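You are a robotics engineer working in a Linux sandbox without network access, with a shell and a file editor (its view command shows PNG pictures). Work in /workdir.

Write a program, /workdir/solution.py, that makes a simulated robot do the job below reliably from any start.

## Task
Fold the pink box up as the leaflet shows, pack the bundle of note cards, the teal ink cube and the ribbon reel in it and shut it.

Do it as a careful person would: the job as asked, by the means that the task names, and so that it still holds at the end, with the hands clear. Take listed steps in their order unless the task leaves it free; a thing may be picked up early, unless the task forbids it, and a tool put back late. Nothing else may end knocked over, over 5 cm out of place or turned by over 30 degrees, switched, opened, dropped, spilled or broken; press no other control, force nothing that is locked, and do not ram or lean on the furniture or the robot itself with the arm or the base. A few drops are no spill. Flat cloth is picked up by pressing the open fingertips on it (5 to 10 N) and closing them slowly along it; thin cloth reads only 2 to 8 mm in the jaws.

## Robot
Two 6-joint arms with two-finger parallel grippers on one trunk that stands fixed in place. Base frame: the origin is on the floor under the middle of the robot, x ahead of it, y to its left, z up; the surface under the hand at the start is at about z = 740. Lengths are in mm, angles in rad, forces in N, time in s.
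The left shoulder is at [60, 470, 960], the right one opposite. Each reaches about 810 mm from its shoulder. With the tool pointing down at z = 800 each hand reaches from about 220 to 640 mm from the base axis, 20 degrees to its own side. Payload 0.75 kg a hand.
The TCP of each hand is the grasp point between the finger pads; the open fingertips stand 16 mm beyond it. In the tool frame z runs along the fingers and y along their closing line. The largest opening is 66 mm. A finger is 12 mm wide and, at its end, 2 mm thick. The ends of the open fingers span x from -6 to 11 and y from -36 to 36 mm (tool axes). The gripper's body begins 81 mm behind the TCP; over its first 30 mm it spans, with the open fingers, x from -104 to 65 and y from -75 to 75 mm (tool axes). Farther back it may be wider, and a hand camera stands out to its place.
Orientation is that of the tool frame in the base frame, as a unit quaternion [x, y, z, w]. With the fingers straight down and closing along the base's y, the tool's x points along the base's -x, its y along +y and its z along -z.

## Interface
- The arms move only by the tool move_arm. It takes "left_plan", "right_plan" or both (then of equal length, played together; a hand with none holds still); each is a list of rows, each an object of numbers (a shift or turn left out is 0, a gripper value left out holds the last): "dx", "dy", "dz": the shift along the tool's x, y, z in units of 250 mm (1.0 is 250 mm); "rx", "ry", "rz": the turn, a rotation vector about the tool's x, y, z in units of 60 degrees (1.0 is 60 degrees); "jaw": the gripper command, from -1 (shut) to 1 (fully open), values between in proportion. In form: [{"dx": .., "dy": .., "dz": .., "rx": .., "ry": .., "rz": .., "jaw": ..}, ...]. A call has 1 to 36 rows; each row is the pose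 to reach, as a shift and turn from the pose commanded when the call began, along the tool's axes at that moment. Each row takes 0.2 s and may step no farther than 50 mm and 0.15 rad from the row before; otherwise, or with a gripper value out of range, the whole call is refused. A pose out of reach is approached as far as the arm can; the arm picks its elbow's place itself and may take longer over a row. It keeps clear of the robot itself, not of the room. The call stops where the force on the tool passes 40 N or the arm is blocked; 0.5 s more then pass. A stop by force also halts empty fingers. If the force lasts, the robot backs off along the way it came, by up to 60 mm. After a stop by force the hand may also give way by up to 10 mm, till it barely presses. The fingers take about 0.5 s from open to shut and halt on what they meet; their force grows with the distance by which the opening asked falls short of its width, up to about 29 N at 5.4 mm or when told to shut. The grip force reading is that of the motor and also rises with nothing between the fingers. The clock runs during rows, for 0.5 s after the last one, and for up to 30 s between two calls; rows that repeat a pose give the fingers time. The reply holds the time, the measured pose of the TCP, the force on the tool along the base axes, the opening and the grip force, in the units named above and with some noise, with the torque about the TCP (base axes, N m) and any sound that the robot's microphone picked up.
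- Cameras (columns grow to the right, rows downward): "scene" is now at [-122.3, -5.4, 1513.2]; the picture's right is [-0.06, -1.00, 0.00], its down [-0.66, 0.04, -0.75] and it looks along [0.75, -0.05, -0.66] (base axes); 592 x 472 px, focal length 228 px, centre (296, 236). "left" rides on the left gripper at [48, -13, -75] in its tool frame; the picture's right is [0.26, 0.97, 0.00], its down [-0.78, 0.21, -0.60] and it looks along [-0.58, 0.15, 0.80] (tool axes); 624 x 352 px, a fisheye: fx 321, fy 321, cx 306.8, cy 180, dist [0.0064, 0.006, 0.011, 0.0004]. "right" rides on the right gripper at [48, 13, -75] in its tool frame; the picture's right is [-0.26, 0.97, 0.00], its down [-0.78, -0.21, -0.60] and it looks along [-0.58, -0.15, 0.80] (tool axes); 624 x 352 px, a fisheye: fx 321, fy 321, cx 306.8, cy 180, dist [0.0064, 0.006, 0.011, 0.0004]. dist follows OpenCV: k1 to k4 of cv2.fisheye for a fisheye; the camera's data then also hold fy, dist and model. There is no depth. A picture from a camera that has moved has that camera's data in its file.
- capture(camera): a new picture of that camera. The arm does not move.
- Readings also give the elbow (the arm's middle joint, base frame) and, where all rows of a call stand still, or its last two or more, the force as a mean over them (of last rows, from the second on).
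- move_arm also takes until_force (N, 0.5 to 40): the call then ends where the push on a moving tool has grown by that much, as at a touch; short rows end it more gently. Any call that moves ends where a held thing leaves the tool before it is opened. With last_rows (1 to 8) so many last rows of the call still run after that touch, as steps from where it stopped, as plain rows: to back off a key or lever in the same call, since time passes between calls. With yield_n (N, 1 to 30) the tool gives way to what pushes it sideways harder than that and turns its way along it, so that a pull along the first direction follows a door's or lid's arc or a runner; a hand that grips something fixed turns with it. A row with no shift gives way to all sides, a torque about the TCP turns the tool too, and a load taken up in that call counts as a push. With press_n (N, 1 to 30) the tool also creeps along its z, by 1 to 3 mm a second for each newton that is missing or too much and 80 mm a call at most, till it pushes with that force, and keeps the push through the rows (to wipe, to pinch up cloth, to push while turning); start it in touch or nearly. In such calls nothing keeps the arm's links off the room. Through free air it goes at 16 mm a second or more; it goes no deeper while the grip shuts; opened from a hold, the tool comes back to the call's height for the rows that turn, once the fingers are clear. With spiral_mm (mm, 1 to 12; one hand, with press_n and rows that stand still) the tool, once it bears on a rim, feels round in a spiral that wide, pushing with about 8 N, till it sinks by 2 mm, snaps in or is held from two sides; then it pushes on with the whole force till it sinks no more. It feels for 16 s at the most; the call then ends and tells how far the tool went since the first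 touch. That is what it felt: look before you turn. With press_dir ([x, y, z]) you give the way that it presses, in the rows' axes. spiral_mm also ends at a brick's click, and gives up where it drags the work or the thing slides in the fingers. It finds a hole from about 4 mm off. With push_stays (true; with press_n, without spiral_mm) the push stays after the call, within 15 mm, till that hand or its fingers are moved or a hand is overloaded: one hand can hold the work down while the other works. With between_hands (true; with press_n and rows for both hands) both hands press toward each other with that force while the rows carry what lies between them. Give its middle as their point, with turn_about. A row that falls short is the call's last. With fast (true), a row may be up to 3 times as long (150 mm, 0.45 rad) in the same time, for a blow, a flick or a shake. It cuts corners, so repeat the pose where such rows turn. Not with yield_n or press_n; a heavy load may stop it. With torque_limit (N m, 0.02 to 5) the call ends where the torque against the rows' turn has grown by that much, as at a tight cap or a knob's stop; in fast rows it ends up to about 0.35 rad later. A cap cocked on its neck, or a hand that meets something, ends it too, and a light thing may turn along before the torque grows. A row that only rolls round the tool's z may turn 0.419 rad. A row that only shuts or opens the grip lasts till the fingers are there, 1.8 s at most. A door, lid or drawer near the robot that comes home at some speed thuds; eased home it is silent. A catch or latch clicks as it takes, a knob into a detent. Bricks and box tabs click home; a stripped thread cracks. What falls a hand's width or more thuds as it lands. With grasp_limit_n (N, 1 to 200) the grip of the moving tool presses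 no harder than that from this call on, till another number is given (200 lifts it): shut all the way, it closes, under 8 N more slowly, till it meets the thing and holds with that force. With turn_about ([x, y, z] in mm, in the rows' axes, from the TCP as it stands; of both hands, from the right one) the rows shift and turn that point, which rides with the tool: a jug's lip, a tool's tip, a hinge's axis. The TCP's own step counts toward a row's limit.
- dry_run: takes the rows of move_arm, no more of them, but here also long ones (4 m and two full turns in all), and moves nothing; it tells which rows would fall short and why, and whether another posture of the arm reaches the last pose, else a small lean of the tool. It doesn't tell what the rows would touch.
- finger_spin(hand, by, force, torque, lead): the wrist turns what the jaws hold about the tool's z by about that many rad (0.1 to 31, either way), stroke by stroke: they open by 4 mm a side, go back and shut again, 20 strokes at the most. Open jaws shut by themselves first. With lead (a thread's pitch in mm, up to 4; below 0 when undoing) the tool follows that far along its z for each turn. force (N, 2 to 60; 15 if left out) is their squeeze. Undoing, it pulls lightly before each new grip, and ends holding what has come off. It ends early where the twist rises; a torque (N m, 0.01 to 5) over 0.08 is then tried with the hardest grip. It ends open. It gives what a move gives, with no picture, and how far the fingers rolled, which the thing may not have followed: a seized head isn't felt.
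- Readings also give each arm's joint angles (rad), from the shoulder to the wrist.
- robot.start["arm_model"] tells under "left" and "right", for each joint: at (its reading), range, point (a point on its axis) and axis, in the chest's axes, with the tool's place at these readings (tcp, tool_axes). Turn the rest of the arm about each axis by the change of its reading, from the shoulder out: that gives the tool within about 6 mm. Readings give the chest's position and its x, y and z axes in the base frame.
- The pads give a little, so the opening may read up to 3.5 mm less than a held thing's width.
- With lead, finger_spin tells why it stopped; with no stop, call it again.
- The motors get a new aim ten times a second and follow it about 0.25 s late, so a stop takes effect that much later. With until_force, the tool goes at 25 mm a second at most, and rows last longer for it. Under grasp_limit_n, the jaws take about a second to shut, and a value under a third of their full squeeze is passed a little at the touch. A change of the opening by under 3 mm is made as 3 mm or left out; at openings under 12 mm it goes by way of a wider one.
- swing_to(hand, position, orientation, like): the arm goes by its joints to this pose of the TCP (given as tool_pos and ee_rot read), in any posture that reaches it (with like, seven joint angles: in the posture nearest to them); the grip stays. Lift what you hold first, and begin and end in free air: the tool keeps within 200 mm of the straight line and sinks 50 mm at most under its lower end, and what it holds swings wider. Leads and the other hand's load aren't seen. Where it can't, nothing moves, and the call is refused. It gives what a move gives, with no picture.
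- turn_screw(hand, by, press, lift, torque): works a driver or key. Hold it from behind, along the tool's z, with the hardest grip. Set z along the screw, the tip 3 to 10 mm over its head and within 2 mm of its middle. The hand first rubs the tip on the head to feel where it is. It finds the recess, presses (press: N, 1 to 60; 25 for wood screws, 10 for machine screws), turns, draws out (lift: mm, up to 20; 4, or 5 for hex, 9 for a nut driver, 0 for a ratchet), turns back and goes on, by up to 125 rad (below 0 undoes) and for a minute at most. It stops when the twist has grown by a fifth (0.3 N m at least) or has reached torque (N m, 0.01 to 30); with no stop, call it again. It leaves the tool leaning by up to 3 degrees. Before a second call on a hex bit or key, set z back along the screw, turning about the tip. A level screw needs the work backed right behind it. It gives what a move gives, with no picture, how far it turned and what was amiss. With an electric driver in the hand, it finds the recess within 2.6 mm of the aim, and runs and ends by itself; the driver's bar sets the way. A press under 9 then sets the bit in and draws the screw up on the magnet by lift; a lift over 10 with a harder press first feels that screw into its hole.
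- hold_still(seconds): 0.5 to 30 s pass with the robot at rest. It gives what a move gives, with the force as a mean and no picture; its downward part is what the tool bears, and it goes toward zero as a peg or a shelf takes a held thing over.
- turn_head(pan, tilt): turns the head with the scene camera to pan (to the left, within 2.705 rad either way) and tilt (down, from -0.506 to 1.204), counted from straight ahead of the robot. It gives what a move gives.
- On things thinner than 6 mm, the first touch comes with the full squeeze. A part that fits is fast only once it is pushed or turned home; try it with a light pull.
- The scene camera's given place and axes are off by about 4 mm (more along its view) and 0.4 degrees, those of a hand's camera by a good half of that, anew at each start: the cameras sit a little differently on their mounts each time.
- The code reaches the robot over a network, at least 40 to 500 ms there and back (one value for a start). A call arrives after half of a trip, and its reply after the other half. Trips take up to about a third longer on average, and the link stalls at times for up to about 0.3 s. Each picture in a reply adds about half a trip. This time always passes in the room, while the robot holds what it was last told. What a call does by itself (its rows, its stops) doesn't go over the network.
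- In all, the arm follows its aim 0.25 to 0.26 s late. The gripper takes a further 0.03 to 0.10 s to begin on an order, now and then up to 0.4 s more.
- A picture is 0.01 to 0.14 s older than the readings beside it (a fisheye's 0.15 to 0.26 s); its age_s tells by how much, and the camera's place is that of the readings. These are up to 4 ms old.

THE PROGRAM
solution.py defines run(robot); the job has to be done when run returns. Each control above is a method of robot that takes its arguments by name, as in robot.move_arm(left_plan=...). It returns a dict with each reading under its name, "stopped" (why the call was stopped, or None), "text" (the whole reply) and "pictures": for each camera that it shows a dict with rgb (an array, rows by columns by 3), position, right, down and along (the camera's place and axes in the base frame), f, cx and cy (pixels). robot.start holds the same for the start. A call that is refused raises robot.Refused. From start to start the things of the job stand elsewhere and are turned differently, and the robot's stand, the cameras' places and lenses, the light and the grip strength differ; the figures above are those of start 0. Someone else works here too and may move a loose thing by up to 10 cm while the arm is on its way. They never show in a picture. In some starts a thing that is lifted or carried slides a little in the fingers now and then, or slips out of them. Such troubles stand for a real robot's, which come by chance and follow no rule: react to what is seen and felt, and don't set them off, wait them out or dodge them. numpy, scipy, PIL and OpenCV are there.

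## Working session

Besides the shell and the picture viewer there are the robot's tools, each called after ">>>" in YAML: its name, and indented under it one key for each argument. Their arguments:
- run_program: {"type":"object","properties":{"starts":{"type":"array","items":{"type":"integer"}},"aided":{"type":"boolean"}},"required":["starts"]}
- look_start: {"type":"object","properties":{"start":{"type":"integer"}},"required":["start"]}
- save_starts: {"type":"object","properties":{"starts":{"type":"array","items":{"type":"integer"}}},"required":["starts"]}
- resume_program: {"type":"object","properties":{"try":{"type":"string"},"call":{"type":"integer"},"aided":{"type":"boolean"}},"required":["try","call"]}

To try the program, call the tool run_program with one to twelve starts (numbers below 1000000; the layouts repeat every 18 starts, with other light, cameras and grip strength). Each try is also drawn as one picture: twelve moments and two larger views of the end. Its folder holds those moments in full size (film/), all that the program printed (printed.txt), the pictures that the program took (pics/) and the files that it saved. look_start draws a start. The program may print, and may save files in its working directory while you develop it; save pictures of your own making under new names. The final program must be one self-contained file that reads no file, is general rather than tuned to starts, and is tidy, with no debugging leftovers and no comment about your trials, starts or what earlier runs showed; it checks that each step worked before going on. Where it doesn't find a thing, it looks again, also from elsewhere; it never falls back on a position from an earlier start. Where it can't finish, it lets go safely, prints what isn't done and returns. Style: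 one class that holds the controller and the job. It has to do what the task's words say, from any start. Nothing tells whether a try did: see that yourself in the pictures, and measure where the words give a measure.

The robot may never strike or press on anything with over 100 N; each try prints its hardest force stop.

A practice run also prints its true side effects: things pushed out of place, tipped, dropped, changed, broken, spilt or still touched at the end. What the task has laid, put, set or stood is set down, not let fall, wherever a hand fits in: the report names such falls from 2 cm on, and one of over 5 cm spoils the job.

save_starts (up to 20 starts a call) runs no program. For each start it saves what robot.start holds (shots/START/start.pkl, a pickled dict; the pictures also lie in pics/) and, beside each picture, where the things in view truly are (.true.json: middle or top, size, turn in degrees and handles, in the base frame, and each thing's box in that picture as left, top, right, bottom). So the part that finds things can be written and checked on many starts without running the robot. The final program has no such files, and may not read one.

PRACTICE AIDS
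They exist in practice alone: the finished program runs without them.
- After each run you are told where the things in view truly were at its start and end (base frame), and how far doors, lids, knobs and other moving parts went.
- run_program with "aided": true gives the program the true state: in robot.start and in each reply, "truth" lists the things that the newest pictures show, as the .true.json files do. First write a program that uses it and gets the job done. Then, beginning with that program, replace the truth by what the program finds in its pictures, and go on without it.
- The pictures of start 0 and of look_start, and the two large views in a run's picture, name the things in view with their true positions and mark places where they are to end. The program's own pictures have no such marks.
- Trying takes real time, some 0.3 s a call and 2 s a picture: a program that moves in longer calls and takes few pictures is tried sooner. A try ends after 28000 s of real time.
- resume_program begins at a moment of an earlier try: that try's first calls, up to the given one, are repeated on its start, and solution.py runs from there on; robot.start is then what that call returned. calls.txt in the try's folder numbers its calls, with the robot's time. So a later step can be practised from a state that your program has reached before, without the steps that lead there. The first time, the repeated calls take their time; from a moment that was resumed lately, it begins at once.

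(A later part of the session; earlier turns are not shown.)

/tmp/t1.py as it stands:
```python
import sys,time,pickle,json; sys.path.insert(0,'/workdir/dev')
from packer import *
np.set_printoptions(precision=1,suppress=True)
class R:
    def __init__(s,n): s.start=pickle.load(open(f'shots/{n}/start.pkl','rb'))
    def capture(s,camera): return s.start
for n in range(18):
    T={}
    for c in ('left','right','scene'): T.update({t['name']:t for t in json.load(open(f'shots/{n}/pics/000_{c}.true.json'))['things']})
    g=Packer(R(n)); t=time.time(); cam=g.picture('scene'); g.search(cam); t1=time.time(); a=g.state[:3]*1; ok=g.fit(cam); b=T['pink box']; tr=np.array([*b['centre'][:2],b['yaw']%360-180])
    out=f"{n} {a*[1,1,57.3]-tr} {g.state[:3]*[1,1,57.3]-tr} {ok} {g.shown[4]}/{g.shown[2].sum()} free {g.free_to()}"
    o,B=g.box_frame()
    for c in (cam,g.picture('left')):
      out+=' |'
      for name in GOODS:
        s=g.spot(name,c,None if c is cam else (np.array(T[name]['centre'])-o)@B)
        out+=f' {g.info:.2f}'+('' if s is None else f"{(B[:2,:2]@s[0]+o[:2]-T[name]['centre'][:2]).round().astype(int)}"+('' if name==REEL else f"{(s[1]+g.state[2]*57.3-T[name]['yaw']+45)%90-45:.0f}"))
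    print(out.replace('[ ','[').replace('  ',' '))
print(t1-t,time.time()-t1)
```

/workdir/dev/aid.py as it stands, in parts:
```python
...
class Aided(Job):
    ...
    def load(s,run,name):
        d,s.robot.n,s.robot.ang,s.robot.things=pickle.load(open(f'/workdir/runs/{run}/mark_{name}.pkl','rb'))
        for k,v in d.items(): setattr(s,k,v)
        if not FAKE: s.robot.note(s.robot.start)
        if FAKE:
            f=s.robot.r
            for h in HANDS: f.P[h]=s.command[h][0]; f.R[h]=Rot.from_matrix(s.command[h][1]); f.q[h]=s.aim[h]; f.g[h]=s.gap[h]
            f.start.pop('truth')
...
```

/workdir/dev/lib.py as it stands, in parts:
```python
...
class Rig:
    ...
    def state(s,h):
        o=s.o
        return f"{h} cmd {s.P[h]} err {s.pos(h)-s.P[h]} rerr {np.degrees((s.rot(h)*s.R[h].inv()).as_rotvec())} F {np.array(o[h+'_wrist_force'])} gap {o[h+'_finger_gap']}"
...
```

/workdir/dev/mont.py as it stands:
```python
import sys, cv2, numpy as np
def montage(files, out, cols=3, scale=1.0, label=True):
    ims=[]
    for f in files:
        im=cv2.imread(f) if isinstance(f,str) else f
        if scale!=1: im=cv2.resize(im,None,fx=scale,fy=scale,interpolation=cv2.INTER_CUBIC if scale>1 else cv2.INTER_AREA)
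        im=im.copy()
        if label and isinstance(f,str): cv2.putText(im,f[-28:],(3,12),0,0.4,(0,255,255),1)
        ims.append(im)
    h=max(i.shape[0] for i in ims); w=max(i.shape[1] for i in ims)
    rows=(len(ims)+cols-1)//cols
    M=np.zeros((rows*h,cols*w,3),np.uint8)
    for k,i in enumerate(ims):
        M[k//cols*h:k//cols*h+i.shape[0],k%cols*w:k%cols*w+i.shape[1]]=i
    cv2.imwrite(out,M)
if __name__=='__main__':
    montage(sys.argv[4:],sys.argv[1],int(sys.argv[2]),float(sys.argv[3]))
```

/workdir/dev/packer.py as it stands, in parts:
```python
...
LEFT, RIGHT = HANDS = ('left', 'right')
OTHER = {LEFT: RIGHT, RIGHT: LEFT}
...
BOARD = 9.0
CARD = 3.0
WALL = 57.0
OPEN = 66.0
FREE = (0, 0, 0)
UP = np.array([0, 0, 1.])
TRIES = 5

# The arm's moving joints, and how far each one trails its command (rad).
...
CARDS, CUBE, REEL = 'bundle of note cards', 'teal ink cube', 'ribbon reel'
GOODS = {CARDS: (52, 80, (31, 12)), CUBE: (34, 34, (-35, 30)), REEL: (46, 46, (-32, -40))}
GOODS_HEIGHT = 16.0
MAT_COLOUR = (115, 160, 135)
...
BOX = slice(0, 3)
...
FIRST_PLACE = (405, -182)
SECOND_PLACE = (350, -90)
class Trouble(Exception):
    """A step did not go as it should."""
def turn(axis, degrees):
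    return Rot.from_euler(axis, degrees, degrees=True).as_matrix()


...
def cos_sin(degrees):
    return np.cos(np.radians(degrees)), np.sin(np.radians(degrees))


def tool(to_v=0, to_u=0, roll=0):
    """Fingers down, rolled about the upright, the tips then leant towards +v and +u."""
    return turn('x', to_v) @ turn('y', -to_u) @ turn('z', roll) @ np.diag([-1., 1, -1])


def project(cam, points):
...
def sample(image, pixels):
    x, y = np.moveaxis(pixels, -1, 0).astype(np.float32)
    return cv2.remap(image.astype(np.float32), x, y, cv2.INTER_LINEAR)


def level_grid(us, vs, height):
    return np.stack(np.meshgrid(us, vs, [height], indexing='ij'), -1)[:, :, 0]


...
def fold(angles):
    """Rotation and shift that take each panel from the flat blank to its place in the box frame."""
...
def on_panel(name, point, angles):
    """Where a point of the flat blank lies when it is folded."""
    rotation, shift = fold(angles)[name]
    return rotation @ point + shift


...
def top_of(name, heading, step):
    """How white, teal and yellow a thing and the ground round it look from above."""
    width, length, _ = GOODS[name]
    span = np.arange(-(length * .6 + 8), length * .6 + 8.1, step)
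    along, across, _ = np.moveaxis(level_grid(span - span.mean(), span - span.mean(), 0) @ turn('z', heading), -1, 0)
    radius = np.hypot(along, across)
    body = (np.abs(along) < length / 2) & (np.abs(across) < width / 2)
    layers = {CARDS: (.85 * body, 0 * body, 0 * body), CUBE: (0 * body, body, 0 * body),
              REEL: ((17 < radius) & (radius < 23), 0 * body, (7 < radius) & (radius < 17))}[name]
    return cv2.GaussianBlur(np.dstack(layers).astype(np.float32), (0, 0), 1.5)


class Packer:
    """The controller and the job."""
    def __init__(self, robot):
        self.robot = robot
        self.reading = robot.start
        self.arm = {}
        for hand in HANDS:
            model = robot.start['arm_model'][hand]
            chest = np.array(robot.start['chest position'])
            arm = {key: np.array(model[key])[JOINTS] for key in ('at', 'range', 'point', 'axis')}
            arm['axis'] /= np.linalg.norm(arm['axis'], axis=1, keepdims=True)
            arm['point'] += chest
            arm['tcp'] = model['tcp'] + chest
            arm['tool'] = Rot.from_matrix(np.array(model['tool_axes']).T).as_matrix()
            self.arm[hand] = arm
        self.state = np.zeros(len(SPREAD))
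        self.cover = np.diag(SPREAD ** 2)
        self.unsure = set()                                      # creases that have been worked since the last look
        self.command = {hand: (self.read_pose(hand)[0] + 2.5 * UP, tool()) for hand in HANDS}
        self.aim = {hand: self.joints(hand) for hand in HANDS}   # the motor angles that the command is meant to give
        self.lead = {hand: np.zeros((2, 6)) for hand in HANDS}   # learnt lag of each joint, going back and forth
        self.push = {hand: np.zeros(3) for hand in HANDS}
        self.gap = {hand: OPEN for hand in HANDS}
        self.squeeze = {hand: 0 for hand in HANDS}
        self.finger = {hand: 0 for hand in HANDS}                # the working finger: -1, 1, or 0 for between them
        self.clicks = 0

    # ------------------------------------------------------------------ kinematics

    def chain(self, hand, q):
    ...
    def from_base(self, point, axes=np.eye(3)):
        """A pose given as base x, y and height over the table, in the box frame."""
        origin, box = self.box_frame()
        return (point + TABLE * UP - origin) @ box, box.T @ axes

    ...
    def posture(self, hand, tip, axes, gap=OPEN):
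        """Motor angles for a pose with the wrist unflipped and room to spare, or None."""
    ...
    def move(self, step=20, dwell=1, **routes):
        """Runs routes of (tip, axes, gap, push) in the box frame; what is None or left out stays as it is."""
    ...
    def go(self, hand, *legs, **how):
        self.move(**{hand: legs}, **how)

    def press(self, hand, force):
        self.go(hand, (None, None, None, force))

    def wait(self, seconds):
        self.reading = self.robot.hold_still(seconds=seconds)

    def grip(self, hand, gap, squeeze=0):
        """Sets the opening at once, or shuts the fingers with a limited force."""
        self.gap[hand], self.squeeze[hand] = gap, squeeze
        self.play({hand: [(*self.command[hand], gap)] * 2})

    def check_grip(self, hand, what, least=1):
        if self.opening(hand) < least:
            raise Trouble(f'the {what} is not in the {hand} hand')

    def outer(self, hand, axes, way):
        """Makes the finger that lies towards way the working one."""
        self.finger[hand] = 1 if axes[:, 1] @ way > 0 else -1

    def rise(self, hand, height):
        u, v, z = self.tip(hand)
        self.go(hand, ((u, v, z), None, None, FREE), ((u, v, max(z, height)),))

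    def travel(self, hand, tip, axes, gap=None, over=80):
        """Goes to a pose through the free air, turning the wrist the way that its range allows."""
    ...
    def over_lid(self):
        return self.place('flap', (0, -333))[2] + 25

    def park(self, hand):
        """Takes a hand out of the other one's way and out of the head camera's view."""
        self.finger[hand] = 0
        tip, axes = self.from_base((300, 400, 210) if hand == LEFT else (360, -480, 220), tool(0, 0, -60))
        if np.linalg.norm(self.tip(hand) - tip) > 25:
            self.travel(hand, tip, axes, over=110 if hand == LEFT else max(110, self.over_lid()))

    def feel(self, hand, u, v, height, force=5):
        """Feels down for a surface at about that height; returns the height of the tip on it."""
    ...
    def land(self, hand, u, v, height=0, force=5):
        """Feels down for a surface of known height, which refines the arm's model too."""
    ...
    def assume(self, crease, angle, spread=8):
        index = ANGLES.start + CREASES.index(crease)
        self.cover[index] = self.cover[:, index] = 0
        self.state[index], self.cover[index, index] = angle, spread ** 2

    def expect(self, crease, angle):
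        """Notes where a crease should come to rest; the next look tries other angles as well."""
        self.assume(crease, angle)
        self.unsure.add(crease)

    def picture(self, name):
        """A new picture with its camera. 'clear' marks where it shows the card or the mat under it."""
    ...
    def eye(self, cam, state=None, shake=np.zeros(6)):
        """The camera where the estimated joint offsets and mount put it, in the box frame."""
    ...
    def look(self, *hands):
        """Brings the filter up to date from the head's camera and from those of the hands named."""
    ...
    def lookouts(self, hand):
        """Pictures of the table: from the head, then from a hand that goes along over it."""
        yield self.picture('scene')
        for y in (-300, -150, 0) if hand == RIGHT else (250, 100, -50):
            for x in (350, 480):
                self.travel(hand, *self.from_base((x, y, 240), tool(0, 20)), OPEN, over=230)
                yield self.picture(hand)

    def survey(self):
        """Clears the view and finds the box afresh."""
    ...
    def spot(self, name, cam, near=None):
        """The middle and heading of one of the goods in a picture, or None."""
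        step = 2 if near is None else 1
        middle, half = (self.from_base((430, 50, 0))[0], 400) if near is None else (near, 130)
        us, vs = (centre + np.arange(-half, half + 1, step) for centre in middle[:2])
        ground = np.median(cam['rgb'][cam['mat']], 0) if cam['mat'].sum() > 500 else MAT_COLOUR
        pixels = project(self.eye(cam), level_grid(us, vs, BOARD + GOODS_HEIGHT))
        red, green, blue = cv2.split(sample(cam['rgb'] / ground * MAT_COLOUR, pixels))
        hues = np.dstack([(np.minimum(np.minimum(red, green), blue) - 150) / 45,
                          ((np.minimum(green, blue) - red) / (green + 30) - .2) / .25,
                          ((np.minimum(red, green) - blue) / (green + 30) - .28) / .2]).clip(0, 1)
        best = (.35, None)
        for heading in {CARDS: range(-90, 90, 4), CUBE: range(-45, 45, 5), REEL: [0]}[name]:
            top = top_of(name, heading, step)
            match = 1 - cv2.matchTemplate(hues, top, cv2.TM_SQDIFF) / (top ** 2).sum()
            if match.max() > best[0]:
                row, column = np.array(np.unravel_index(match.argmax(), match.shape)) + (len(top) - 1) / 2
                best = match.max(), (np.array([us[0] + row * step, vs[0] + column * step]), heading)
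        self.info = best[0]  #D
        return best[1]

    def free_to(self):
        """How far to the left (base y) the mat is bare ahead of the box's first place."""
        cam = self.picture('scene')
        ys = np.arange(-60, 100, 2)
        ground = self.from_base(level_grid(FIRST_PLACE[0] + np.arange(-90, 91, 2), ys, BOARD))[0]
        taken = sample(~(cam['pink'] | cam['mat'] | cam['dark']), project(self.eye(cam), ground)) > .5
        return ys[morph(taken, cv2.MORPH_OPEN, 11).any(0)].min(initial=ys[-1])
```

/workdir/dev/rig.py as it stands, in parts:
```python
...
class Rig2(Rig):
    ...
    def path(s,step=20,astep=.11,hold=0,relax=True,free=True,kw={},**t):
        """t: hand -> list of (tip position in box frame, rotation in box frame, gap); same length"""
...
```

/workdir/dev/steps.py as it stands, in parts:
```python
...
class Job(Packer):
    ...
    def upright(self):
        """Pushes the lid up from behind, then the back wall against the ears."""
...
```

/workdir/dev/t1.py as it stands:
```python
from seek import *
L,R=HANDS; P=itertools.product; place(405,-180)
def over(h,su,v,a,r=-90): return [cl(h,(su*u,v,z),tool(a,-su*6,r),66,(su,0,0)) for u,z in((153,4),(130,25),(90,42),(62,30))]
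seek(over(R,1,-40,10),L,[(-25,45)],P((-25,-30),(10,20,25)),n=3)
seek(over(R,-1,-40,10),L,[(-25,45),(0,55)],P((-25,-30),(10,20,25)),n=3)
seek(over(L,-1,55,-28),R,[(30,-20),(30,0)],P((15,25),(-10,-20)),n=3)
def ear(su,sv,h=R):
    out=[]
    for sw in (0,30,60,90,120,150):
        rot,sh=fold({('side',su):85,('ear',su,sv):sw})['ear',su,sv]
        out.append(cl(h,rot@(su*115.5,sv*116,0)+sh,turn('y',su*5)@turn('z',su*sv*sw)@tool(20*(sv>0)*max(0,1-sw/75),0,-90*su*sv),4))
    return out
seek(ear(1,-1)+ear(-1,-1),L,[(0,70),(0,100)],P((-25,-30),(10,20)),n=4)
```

```bash
cd /workdir && python3 - <<'E'
s=open('dev/packer.py').read()
s=s.replace('"""How white, teal and yellow a thing','"""How bright, teal and yellow a thing')
s=s.replace("REEL: ((17 < radius) & (radius < 23), 0 * body,","REEL: ((7 < radius) & (radius < 23), 0 * body,")
s=s.replace("""        pixels = project(self.eye(cam), level_grid(us, vs, BOARD + GOODS_HEIGHT))
        red, green, blue = cv2.split(sample(cam['rgb'] / ground * MAT_COLOUR, pixels))
        hues = np.dstack([(np.minimum(np.minimum(red, green), blue) - 150) / 45,
""","""        points = level_grid(us, vs, BOARD + GOODS_HEIGHT)
        red, green, blue = cv2.split(sample(cam['rgb'] / ground * MAT_COLOUR, project(self.eye(cam), points)))
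        hues = np.dstack([(np.minimum(red, green) - 150) / 40,
""")
s=s.replace("""        best = (.35, None)
""","""        hues[np.linalg.norm(points - self.from_base(self.arm[LEFT]['point'][0] * (1, 1, 0))[0], axis=2) > REACH] = 0
        best = (.35, None)
""")
s=s.replace("TRIES = 5\n","REACH = 790.0\nTRIES = 5\n")
s+='''
    # ------------------------------------------------------------------ placing the box

    def calibrate(self):
        """Shows the blank to both hands' cameras from several postures, which reveals the arms' errors."""
        views = {RIGHT: [((0, -200, 130), tool(0, 0, -90)), ((0, -280, 70), tool(-20)), ((60, -100, 70), tool()),
                         ((0, -150, 130), tool(0, 0, 90)), ((-90, 100, 70), tool(20, 0, 90)),
                         ((60, 100, 90), tool(20, 0, -90))],
                 LEFT: [((0, 150, 130), tool(-25, 8, -75)), ((-70, 240, 70), tool(8)),
                        ((0, 160, 130), tool(-14, 5, 90)), ((-20, 30, 70), tool(-35, 14, 75)),
                        ((-20, 70, 70), tool(-30, 12))]}
        self.settle(self.first_place)
        for hand, poses in views.items():
            for tip, axes in poses:
                if self.posture(hand, tip, axes) is not None:
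                    self.travel(hand, tip, axes, OPEN, over=60)
                    self.look(hand)
            self.park(hand)

    def find(self):
        self.survey()
        self.first_place = FIRST_PLACE[0], min(FIRST_PLACE[1], self.free_to() - 215)

    def settle(self, place):
        """Brings the box to a place on the table, square to the robot."""
        for _ in range(4):
            if np.linalg.norm(self.state[:2] - place) < 12 and abs(self.state[2]) < .07:
                return
            for hand in HANDS:
                self.park(hand)
            if self.angle(('side', -1)) < 60:
                self.drag(place)
            else:
                self.slide(place)
            self.state[BOX] = *place, 0
            self.cover[BOX, BOX] += np.diag([8, 8, .04]) ** 2
            self.survey()
        raise Trouble('the box does not go to its place')

    def drag(self, place):
        """Slides the flat blank under the fingertips of both hands."""
        spots = {LEFT: (0, 160), RIGHT: (0, -200)}
        for hand, axes in ((LEFT, tool(-27, 15, -65)), (RIGHT, tool(0, 0, -90))):
            self.travel(hand, (*spots[hand], 110), self.from_base(UP, axes)[1], OPEN, over=110)
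            self.look(hand)
        routes = {}
        for hand, spot in spots.items():
            self.go(hand, ((*spot, 60), None, 0))
            height = self.land(hand, *spot, CARD)
            end = self.from_base((*np.add(place, spot), height))[0]
            way = end - (*spot, height)
            routes[hand] = [(None, None, None, -7 * UP), (end, None, None, 3 * way / (np.linalg.norm(way) + 2) - 7 * UP)]
        self.move(**routes, step=8)
        for hand in HANDS:
            self.rise(hand, 110)

    def slide(self, place):
        """Slides the box by its near side."""
        tip, axes = np.array([-93, -10, 26.]), tool(0, 3, -90)
        self.travel(RIGHT, tip + (-3, 0, 55), axes, 36, over=max(80, self.over_lid()))
        self.look(RIGHT)
        self.go(RIGHT, (tip + (-3, 0, 0),), (tip,), step=10)
        self.grip(RIGHT, CARD, 12)
        self.check_grip(RIGHT, 'side')
        self.go(RIGHT, self.from_base(tip + (*place, 0), axes), step=10, dwell=2)
        self.grip(RIGHT, 24)
        self.rise(RIGHT, 80)

    def hold(self, hand, u, v, axes, force=17, height=CARD):
        """Keeps the box in place with shut fingers pressed on it."""
        self.park(OTHER[hand])
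        self.finger[hand] = 0
        self.travel(hand, (u, v, 80), axes, 0)
        self.look()
        self.go(hand, ((u, v, self.land(hand, u, v, height)), None, None, -force * UP))

    # ------------------------------------------------------------------ folding

    def stroke(self, hand, edge, inward, lever, axes, course):
        """Pushes a fingertip against a flat panel's edge and takes it up; course has rows of angle, depth and push."""
        holder, inward, start = OTHER[hand], np.array([*inward, 0.]), np.array([*edge, 0.])
        angles, depths, forces = np.array(course, float).T

        def leg(angle):
            c, s = cos_sin(angle)
            radius = lever - np.interp(angle, angles, depths)
            push = np.interp(angle, angles, forces) * inward + min(lever * s / 4 - 1, 1) * UP
            return start + (lever - radius * c) * inward + radius * s * UP, None, None, push

        self.go(hand, (start - 12 * inward + 25 * UP, axes), step=10)
        start[2] = self.land(hand, *(start - 9 * inward)[:2], force=3)
        self.press(holder, min(0, 4 - forces[0]) * inward - 22 * UP)
        self.go(hand, (start + depths[0] * inward, None, None, 3 * inward - 3 * UP), step=3)
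        self.press(hand, forces[0] * inward - 2 * UP)
        first = np.degrees(2 / lever)
        for part in ((first,), (2 * first,), np.linspace(3 * first, angles[-1], 12)):
            self.go(hand, *map(leg, part), step=3 if lever < 100 or angles[-1] < 50 else 7)
        self.wait(3)
        self.press(holder, -17 * UP)
        self.go(hand, (start - 12 * inward + self.tip(hand)[2] * UP, None, None, FREE), step=10)

    def lift(self, hand, crease, edge, inward, lever, ways, enough):
        """Lifts a flat panel off the table, stroke by stroke, till it stands at enough.

        ways holds the tool's axes and the course for a panel that lies flat, and for one with a gap under its edge.
        """
        self.outer(hand, ways[0][0], (*np.negative(inward), 0))
        self.travel(hand, (*np.subtract(edge, np.multiply(inward, 12)), 60), ways[0][0], OPEN)
        for _ in range(7):
            self.look(hand)
            if self.angle(crease) > enough:
                return
            axes, course = ways[int(lever * cos_sin(self.angle(crease))[1] > 4)]
            self.expect(crease, .6 * (course[-1][0] - 6))
            self.stroke(hand, edge, inward, lever, axes, course)
        raise Trouble('the panel does not come up')

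    def side(self, su):
        """Lifts a side and bends it far over, so that it springs back to upright."""
        crease = 'side', su
        if su > 0:
            hand, spot, edge, axes, v, lean = RIGHT, (-25, 35, tool(-27, 20, 150)), 10, tool(24, -8, -103), -40, 10
        else:
            hand, spot, edge, axes, v, lean = LEFT, (30, 25, tool(22, -20, -60)), 60, tool(-32, 12, -105), 68, -32

        def leg(angle):
            c, s = cos_sin(angle)
            if angle < 90:
                return (su * (91.5 + 53.5 * c + 1.5 * s), v, max(4, 53.5 * s - 14)), None, None, (-su * 3, 0, 0)
            return (su * (91.5 + 41 * c + 1.5 * s), v, 1.5 + 41 * s - 1.5 * c), None, None, (-su * 5 * s, 0, 5 * c)

        self.settle(self.first_place)
        self.hold(OTHER[hand], *spot)
        if self.angle(crease) < 26:
            self.lift(hand, crease, (su * 145, edge), (-su, 0), 53.5,
                      [(axes, ((0, 2, 13), (20, 2.5, 12), (44, 2.5, 9))),
                       (axes, ((0, 3, 8), (40, 4, 7), (66, 4, 2)))], 26)
        axes = tool(lean, -su * 6, -90)
        self.outer(hand, axes, (su, 0, 0))
        for top in (156, 161, 166):
            rest = min(self.angle(crease), 70)
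            self.travel(hand, (su * 152, v, leg(rest)[0][2]), axes, OPEN)
            self.expect(crease, 86)
            self.go(hand, *map(leg, range(int(rest), 137, 10)), step=6)
            for angle in range(141, top + 1, 5):
                self.go(hand, leg(angle), step=6)
            self.wait(6)
            self.go(hand, ((su * 70, v, 50), None, None, FREE), ((su * 100, v, 62),), ((su * 110, v, 85),))
            for sv in (1, -1):
                self.assume(('ear', su, sv), -10, 4)
            self.look(hand)
            if self.angle(crease) > 83.5:
                return
        if self.angle(crease) < 78:
            raise Trouble('the side does not stay up')

    def ear(self, su, sv):
        """Pinches an ear and twists it far inward, so that it springs back to square."""
        crease = 'ear', su, sv

        def pose(swing):
            lean = 20 * (sv > 0) * np.clip(1 - swing / 75, 0, 1)
            tip = on_panel(crease, (su * 115.5, sv * 116, 0), {('side', su): 88, crease: swing})
            return tip, turn('y', su * 2) @ turn('z', su * sv * swing) @ tool(lean, 0, -90 * su * sv)

        self.settle(self.first_place)
        self.hold(LEFT, *((0, 115, tool(-28, 10, 90)) if sv < 0 else
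                          (-50, 150, tool(-25, 20, 140)) if su > 0 else (70, 180, tool(-30, 0, 90))))
        rest = self.angle(crease)
        tip, axes = pose(rest)
        self.travel(RIGHT, tip + 60 * UP, axes, 40)
        self.look(RIGHT)
        self.go(RIGHT, pose(rest), step=10)
        self.grip(RIGHT, CARD, 8)
        self.expect(crease, rest)
        self.check_grip(RIGHT, 'ear')
        self.go(RIGHT, *map(pose, np.linspace(rest + 10, 150, 11)))
        self.check_grip(RIGHT, 'ear')
        self.wait(6)
        self.go(RIGHT, *map(pose, (130, 110, 90)))
        self.unsure.clear()
        self.assume(crease, 88, 3)
        self.grip(RIGHT, 24)
        self.rise(RIGHT, 90)

    def front(self):
        """Lifts the front wall with the inner wall."""
        if self.angle('front') < 30:
            self.settle(self.first_place)
            self.hold(RIGHT, 0, -10, tool(22, 0, -90), 20)
            for crease in ('rim', 'inner'):
                self.assume(crease, 0, 2)
            self.lift(LEFT, 'front', (-10, 194), (0, -1), 112.4,
                      [(tool(-22, 10), ((0, 1, 8), (13, 4, 7), (24, 5, 6))),
                       (tool(-32, 10), ((0, 9, 3), (30, 15, 2), (85, 20, 2)))], 30)

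    def roll(self):
        """Pushes the front wall up, rolls the inner wall over the ears and clicks its tabs into the floor."""
        u = -35

        def arc(angle, centre, radius):
            c, s = cos_sin(angle)
            return u, centre[0] + radius * c + 3 * s, centre[1] + radius * s - 2 * c

        self.settle(SECOND_PLACE)
        self.hold(RIGHT, 20, -25, tool(22, -8, -90), 20)
        axes = tool(-18, 20)
        self.outer(LEFT, axes, (0, -1, 0))
        rest = self.angle('front')
        self.travel(LEFT, np.add(arc(rest, (81.6, 1.5), 100), (0, 20, 0)), axes, 58, over=130)
        self.look(LEFT)
        self.unsure |= {'front', 'rim', 'inner'}
        self.go(LEFT, *[(arc(angle, (81.6, 1.5), 100), None, None, (0, -2, 0))
                        for angle in np.linspace(rest, 90, 5)], step=8)
        self.go(LEFT, *[(arc(angle, (80, 56), 40), tool(-3, 20), None, (0, -2, -1))
                        for angle in (105, 120, 135, 150)], step=6)
        self.go(LEFT, *[((u, v, z), None, gap, (0, 1, -3))
                        for v, z, gap in ((46, 70, 52), (50, 60, 46), (52, 52, 40), (53, 44, 35))], step=4)
        self.go(LEFT, ((u, 51, 32),), ((u, 51, 20),), ((u, 52, 10),), step=4)
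        self.go(LEFT, *[((u, v, z), tool(lean, 20), gap, -UP) for v, z, gap, lean in
                        ((56, 10, 30, -2), (61, 11, 24, 0), (66, 12, 18, 2), (70, 13, 14, 3))], step=4)
        self.finger[LEFT] = self.clicks = 0
        for lean in (6, 8, 10):
            self.grip(LEFT, 9, 20)
            self.go(LEFT, ((u, 78.5, 15), tool(3, 20), None, -.1 * UP), step=4)
            self.grip(LEFT, 9, 8)
            for z, force in ((13, 5), (9, 10), (6, 15)):
                self.go(LEFT, ((u, 79.5, z), tool(lean, 20), None, -force * UP), step=2)
            self.press(LEFT, FREE)
            if self.clicks >= 2:
                break
        self.grip(LEFT, 24)
        for hand in HANDS:
            self.rise(hand, 80)
        if self.clicks < 2:
            raise Trouble('the tabs have not clicked home')
        self.unsure.clear()
        for crease, angle in (('front', 90), ('rim', 82), ('inner', 98), (('side', 1), 89), (('side', -1), 89)):
            self.assume(crease, angle, 1.5)
        self.look(LEFT)

    def steady(self):
        """The left hand keeps the tray down by its front wall."""
        if not self.push[LEFT].any():
            self.settle(SECOND_PLACE)
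            self.hold(LEFT, 0, 78, tool(-35, 15), 20, WALL)

    def back(self):
        """Lifts the lid by its far end till the back wall stands; both then stay clear of the table."""
        def leg(angle):
            c, s = cos_sin(angle)
            radius = 251.4 - np.interp(angle, (0, 3, 10, 30, 60), (2, 5, 14, 26, 32))
            return (0, -81.6 - radius * c, low + radius * s), None, None, (0, np.interp(angle, (5, 30), (4, 1)), 0)

        self.steady()
        axes = tool(14)
        self.outer(RIGHT, axes, (0, -1, 0))
        self.travel(RIGHT, (0, -345, 40), axes, OPEN)
        self.look(RIGHT)
        low = self.land(RIGHT, 0, -342, force=3)
        self.expect('back', 24)
        self.expect('lid', 27)
        self.assume('flap', 0, 2)
        self.go(RIGHT, ((0, -331, low), None, None, (0, 3, -2)), step=3)
        for part in ((1, 2, 3), (5, 7, 10), (15, 20, 30), range(40, 101, 10)):
            self.go(RIGHT, *map(leg, part), step=3 if part[0] < 10 else 10)
        self.wait(6)
        self.go(RIGHT, *[leg(angle)[:3] + (FREE,) for angle in range(90, 39, -10)], ((0, -300, 190),))
        self.look(RIGHT)
        if self.place('lid', (0, -254))[2] < 70:
            raise Trouble('the lid has not come up')

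    def twist(self, crease, pose, swings, rest):
        """The right hand pinches a panel of the lid, bends it through swings and lets it go at rest."""
        self.steady()
        self.finger[RIGHT] = 0
        start = self.angle(crease)
        self.travel(RIGHT, *pose(start, 55), 40, over=self.over_lid())
        for name in ('back', 'lid'):
            self.assume(name, self.angle(name), 4)
        self.look(RIGHT)
        self.go(RIGHT, pose(start, 40), pose(start), step=10)
        self.grip(RIGHT, CARD, 16)
        self.expect(crease, rest)
        self.check_grip(RIGHT, 'card')
        for begin, end in zip((start, *swings), swings):
            self.go(RIGHT, *map(pose, np.linspace(begin, end, 2 + int(abs(end - begin) / 12))[1:]))
        self.check_grip(RIGHT, 'card')
        self.wait(6)
        self.go(RIGHT, *map(pose, np.linspace(swings[-1], rest, 5)[1:]))
        self.grip(RIGHT, 30)
        self.go(RIGHT, pose(rest, 90))
        for name in ('back', 'lid'):
            self.assume(name, self.angle(name), 6)
        self.look(RIGHT)
        if self.angle(crease) < rest - 15:
            raise Trouble('the crease has not taken')

    def wing(self, su):
        def pose(swing, out=0):
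            rotation, shift = fold({**self.angles(), ('wing', su): swing})['wing', su]
            c, s = cos_sin(np.interp(swing, (70, 140), (0, 25)))
            z, y = rotation @ (-su * s, c, 0), -su * rotation[:, 2]
            return rotation @ (su * 122, -254, 0) + shift - out * z, np.array([np.cross(y, z), y, z]).T

        self.twist(('wing', su), pose, (90, 130, 157), 90)

    def flap(self):
        def pose(swing, out=0):
            back, lid = self.angle('back'), self.angle('lid')
            share = np.interp(swing, (0, 105), (1, 28 / (back + lid)))
            rotation, shift = fold({'back': back * share, 'lid': lid * share, 'flap': swing})['flap']
            y, z = rotation[:, 2], rotation[:, 1]
            return rotation @ (0, -311 - out, 0) + shift, np.array([np.cross(y, z), y, z]).T

        self.twist('flap', pose, (105,), 58)

    # ------------------------------------------------------------------ packing

    def seek(self, name):
        for hand in HANDS:
            self.park(hand)
        self.look()
        for cam in self.lookouts(LEFT):
            found = self.spot(name, cam)
            if found:
                return found
        raise Trouble(f'the {name} is not to be seen')

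    def grasp_for(self, name, middle, heading):
        """Lean and heading of the left hand for taking a thing: it leans along the thing, never across it."""
        period = {CARDS: 180, CUBE: 90, REEL: 15}[name]
        headings = sorted(heading + np.arange(-180, 181, period), key=lambda angle: abs(angle + 20))
        for lean, angle in itertools.product((19, 26, 34, 42, 50), headings):
            axes = turn('z', angle) @ tool(0, lean)
            if all(self.posture(LEFT, (*middle, z), axes) is not None for z in (0, 80)):
                return lean, angle
        raise Trouble(f'the {name} is out of reach')

    def pack(self, name):
        """Takes one of the goods and sets it down on the floor of the box."""
        width, _, place = GOODS[name]
        if self.seek(name) and self.packed(name):
            return
        self.settle(SECOND_PLACE)
        middle, heading = self.seek(name)
        for _ in range(4):
            lean, angle = self.grasp_for(name, middle, heading)
            self.travel(LEFT, (*middle, 85), turn('z', angle) @ tool(0, lean), OPEN)
            found = self.spot(name, self.picture(LEFT), middle)
            if not found:
                raise Trouble(f'the {name} is gone')
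            moved, (middle, heading) = np.linalg.norm(found[0] - middle), found
            if moved < 15:
                break
        lean, angle = self.grasp_for(name, middle, heading)
        self.go(LEFT, ((*middle, 40), turn('z', angle) @ tool(0, lean)), step=15, dwell=2)
        ground = self.feel(LEFT, *middle, BOARD, force=3)
        if ground > BOARD + 10:
            raise Trouble(f'a finger has come down on the {name}')
        self.go(LEFT, ((*middle, ground + 2), None, None, FREE))
        below = self.tip(LEFT)[2] - ground
        self.grip(LEFT, width, 18)
        self.check_grip(LEFT, name, 10)
        self.travel(LEFT, (*place, WALL + 20), tool(-min(lean, 21), 0, -90), over=WALL + 20)
        self.check_grip(LEFT, name, 10)
        self.feel(LEFT, *place, CARD + below, force=3)
        self.press(LEFT, FREE)
        self.grip(LEFT, min(self.opening(LEFT) + 9, OPEN))
        self.rise(LEFT, 90)
        self.park(LEFT)
        if not self.packed(name):
            raise Trouble(f'the {name} is not in the box')

    def packed(self, name):
        u, v = self.seek(name)[0]
        return abs(u) < 70 and abs(v) < 65

    # ------------------------------------------------------------------ shutting

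    def raise_lid(self):
        """The right hand pushes the lid up from behind, then the back wall against the ears, and tilts the lid over."""
        axes = tool(50)
        self.outer(RIGHT, axes, (0, 1, 0))
        _, v, z = self.place('lid', (0, -288.5))
        self.travel(RIGHT, (0, v - 27, z - 32), axes, 0, over=self.over_lid())
        radius, first = np.hypot(v + 95, z - 25) - 28, np.degrees(np.arctan2(z - 25, -v - 95))
        self.unsure |= {'back', 'lid'}
        self.go(RIGHT, *[((0, -95 - radius * c, 25 + radius * s),)
                         for c, s in map(cos_sin, np.linspace(first - 8, 84, 6))], step=12)
        self.go(RIGHT, ((0, -110, 60),), ((0, -108, 42),), step=12)
        self.go(RIGHT, ((0, -86, 42), None, None, (0, 2, 0)), step=5)
        self.wait(5)
        for v, z, gap in ((-85, 58, 18), (-79, 69, 33), (-66, 79, 47), (-51, 86, 58)):
            self.go(RIGHT, ((0, v, z), None, gap, (0, 1, 0)), step=4)
        self.go(RIGHT, ((0, -39, 87), tool(45), OPEN), step=3)

    def tuck(self):
        """The left hand brings the lid down by its flap and guides that in behind the front wall."""
        def on_flap(opening, flap):
            return on_panel('flap', (0, -320, -1.5), {'back': 88, 'lid': 92 - opening, 'flap': flap})

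        axes = tool(-13, 18)
        self.go(LEFT, (None, None, None, FREE), ((0, 90, 70),), ((0, 130, 130),), ((0, 120, 200), axes, OPEN))
        self.unsure.clear()
        self.assume('back', 88, 2)
        self.assume('lid', 48)
        self.look(LEFT)
        self.unsure |= {'back', 'lid'}
        self.outer(LEFT, axes, (0, 1, 0))
        self.go(LEFT, (on_flap(54, 58),))
        for opening, flap in ((46, 58), (38, 61), (31, 68), (27, 82), (25, 93), (24, 102)):
            self.go(LEFT, (on_flap(opening, flap),), step=5)
        for v, z in ((66, 72), (66, 61)):
            self.go(LEFT, ((0, v, z),), step=4)
        self.go(LEFT, ((0, 76, 66),), ((0, 80, 85),), step=6)

    def shut(self):
        self.steady()
        self.raise_lid()
        self.tuck()
        self.finger[LEFT] = 0
        self.go(LEFT, ((0, 45, 85), tool(-25, 15), 0))
        self.go(LEFT, ((0, 45, self.feel(LEFT, 0, 45, WALL + CARD)), None, None, -10 * UP))
        self.rise(RIGHT, 130)
        self.wait(8)
        for hand in HANDS:
            self.park(hand)
        self.unsure.clear()
        for crease, angle in (('back', 88), ('lid', 92), ('flap', 88)):
            self.assume(crease, angle, 3)
        self.expect('lid', 92)
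        self.look()
        if self.angle('back') + self.angle('lid') < 174:
            raise Trouble('the lid is not down')

    # ------------------------------------------------------------------ the job

    def let_go(self):
        """Sets down what a hand still carries, opens the fingers and takes both hands up."""
        for hand in HANDS:
            try:
                if self.squeeze[hand]:
                    self.grip(hand, min(self.opening(hand) + 15, OPEN))
                self.rise(hand, 110)
            except Trouble as trouble:
                print(f'letting go: {trouble}')

    def run(self):
        steps = [('find the box', self.find), ('measure the arms', self.calibrate),
                 *[('fold up a side', self.side, su) for su in (1, -1)],
                 *[('turn in an ear', self.ear, su, sv) for sv in (-1, 1) for su in (1, -1)],
                 ('lift the front wall', self.front), ('roll in the inner wall', self.roll),
                 ('lift the back wall', self.back), *[('fold in a wing', self.wing, su) for su in (1, -1)],
                 ('fold in the flap', self.flap), *[(f'pack the {name}', self.pack, name) for name in GOODS],
                 ('shut the lid', self.shut)]
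        for index, (title, step, *details) in enumerate(steps):
            if not self.attempt(title, step, details):
                print('Not done:', ', '.join(dict.fromkeys(title for title, *_ in steps[index:])))
                return
        print('The box is folded, packed and shut.')

    def attempt(self, title, step, details):
        for again in range(TRIES):
            try:
                if again:
                    self.survey()
                step(*details)
                return True
            except (Trouble, self.robot.Refused) as trouble:
                print(f'{title}: {trouble}')
                self.let_go()
        return False


def run(robot):
    Packer(robot).run()
'''
s=s.replace("        self.clicks = 0\n\n    # ----","        self.clicks = 0\n        self.first_place = FIRST_PLACE\n\n    # ----",1)
open('dev/packer.py','w').write(s)
E
python3 /tmp/t1.py | cut -d'|' -f2-
```

```text
 0.84[-2 3]-1 0.92[-4 1]-2 0.83[-1 1] | 0.58[-15  3]3 0.55[-12  3]-37 0.94[-10 -4]
 0.60[-4 6]-2 0.67[-8 2]3 0.45[-331 -453] | 0.80[13 0]-2 0.93[13 -3]-2 0.77[18 -4]
 0.78[-4 0]0 0.92[-7 -1]0 0.84[-5 -1] | 0.83[4 18]0 0.95[4 19]0 0.91[5 18]
 0.81[-1 7]2 0.93[-5 7]-3 0.83[0 8] | 0.85[-10 -5]-2 0.76[-13 -3]2 0.59[-14 -6]
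 0.82[-1 -1]-1 0.90[-4 -2]0 0.76[2 -2] | 0.35 0.91[-1 8]5 0.93[-2 11]
 0.81[-5 1]2 0.92[-8 1]-0 0.79[-5 1] | 0.80[-21 -12]2 0.35 0.35
 0.68[2 8]-2 0.93[0 4]0 0.84[4 5] | 0.81[16 3]2 0.93[12 0]0 0.86[15 0]
 0.61[-308 -295]-17 0.81[4 1]2 0.60[7 4] | 0.81[27 -31]-7 0.93[18 -24]-3 0.91[16 -17]
 0.85[-3 -3]1 0.92[-5 -4]0 0.84[-2 -2] | 0.84[-4 10]1 0.95[-4 11]0 0.36[66 -99]
 0.86[1 11]-1 0.89[-1 8]-2 0.81[1 11] | 0.86[20 20]-1 0.95[15 20]-2 0.91[14 21]
 0.82[5 -2]-1 0.90[2 -2]-2 0.79[5 -1] | 0.84[9 1]-1 0.95[7 5]-2 0.39[10 9]
 0.80[3 0]1 0.94[1 -1]1 0.84[5 2] | 0.80[4 -5]1 0.94[1 -6]1 0.87[1 -7]
 0.84[-2 -3]-2 0.93[-6 -5]-6 0.85[-1 -3] | 0.35 0.94[-23 -27]4 0.35
 0.82[7 7]2 0.90[5 6]2 0.79[8 8] | 0.35 0.35 0.75[-17 22]
 0.83[-2 0]-1 0.92[-3 -1]-1 0.86[-2 0] | 0.82[-17 11]-1 0.94[-13 12]-1 0.55[-9 15]
 0.82[1 2]3 0.90[-3 0]2 0.84[1 2] | 0.81[7 13]3 0.95[5 11]2 0.91[6 10]
 0.85[-4 1]2 0.93[-6 0]-5 0.82[-3 2] | 0.73[ 6 -12]-2 0.69[ 0 -15]5 0.64[ 1 -19]
 0.82[0 7]1 0.94[-5 5]1 0.78[0 6] | 0.41[-10  4]5 0.95[-9 0]1 0.35
0.509774923324585 2.178215980529785
```

```bash
cd /workdir && cat > /tmp/t2.py <<'E'
import sys,time,pickle,json; sys.path.insert(0,'/workdir/dev')
from packer import *
import mont
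class R:
    def __init__(s,n): s.start=pickle.load(open(f'shots/{n}/start.pkl','rb'))
    def capture(s,camera): return s.start
ims=[]
for n in (1,7):
    g=Packer(R(n)); cam=g.picture('scene'); ground=np.median(cam['rgb'][cam['mat']],0); print(ground)
    ims+=[cam['rgb'][100:340,100:460,::-1],(cam['rgb']/ground*MAT_COLOUR).clip(0,255).astype(np.uint8)[100:340,100:460,::-1],(np.dstack([cam['clear'],cam['mat'],cam['pink']])*200).astype(np.uint8)[100:340,100:460]]
mont.montage(ims,'dev/v/a.png',3,1.4)
E
python3 /tmp/t2.py
```

```text
[ 93. 111.  94.]
[131. 153. 125.]
```

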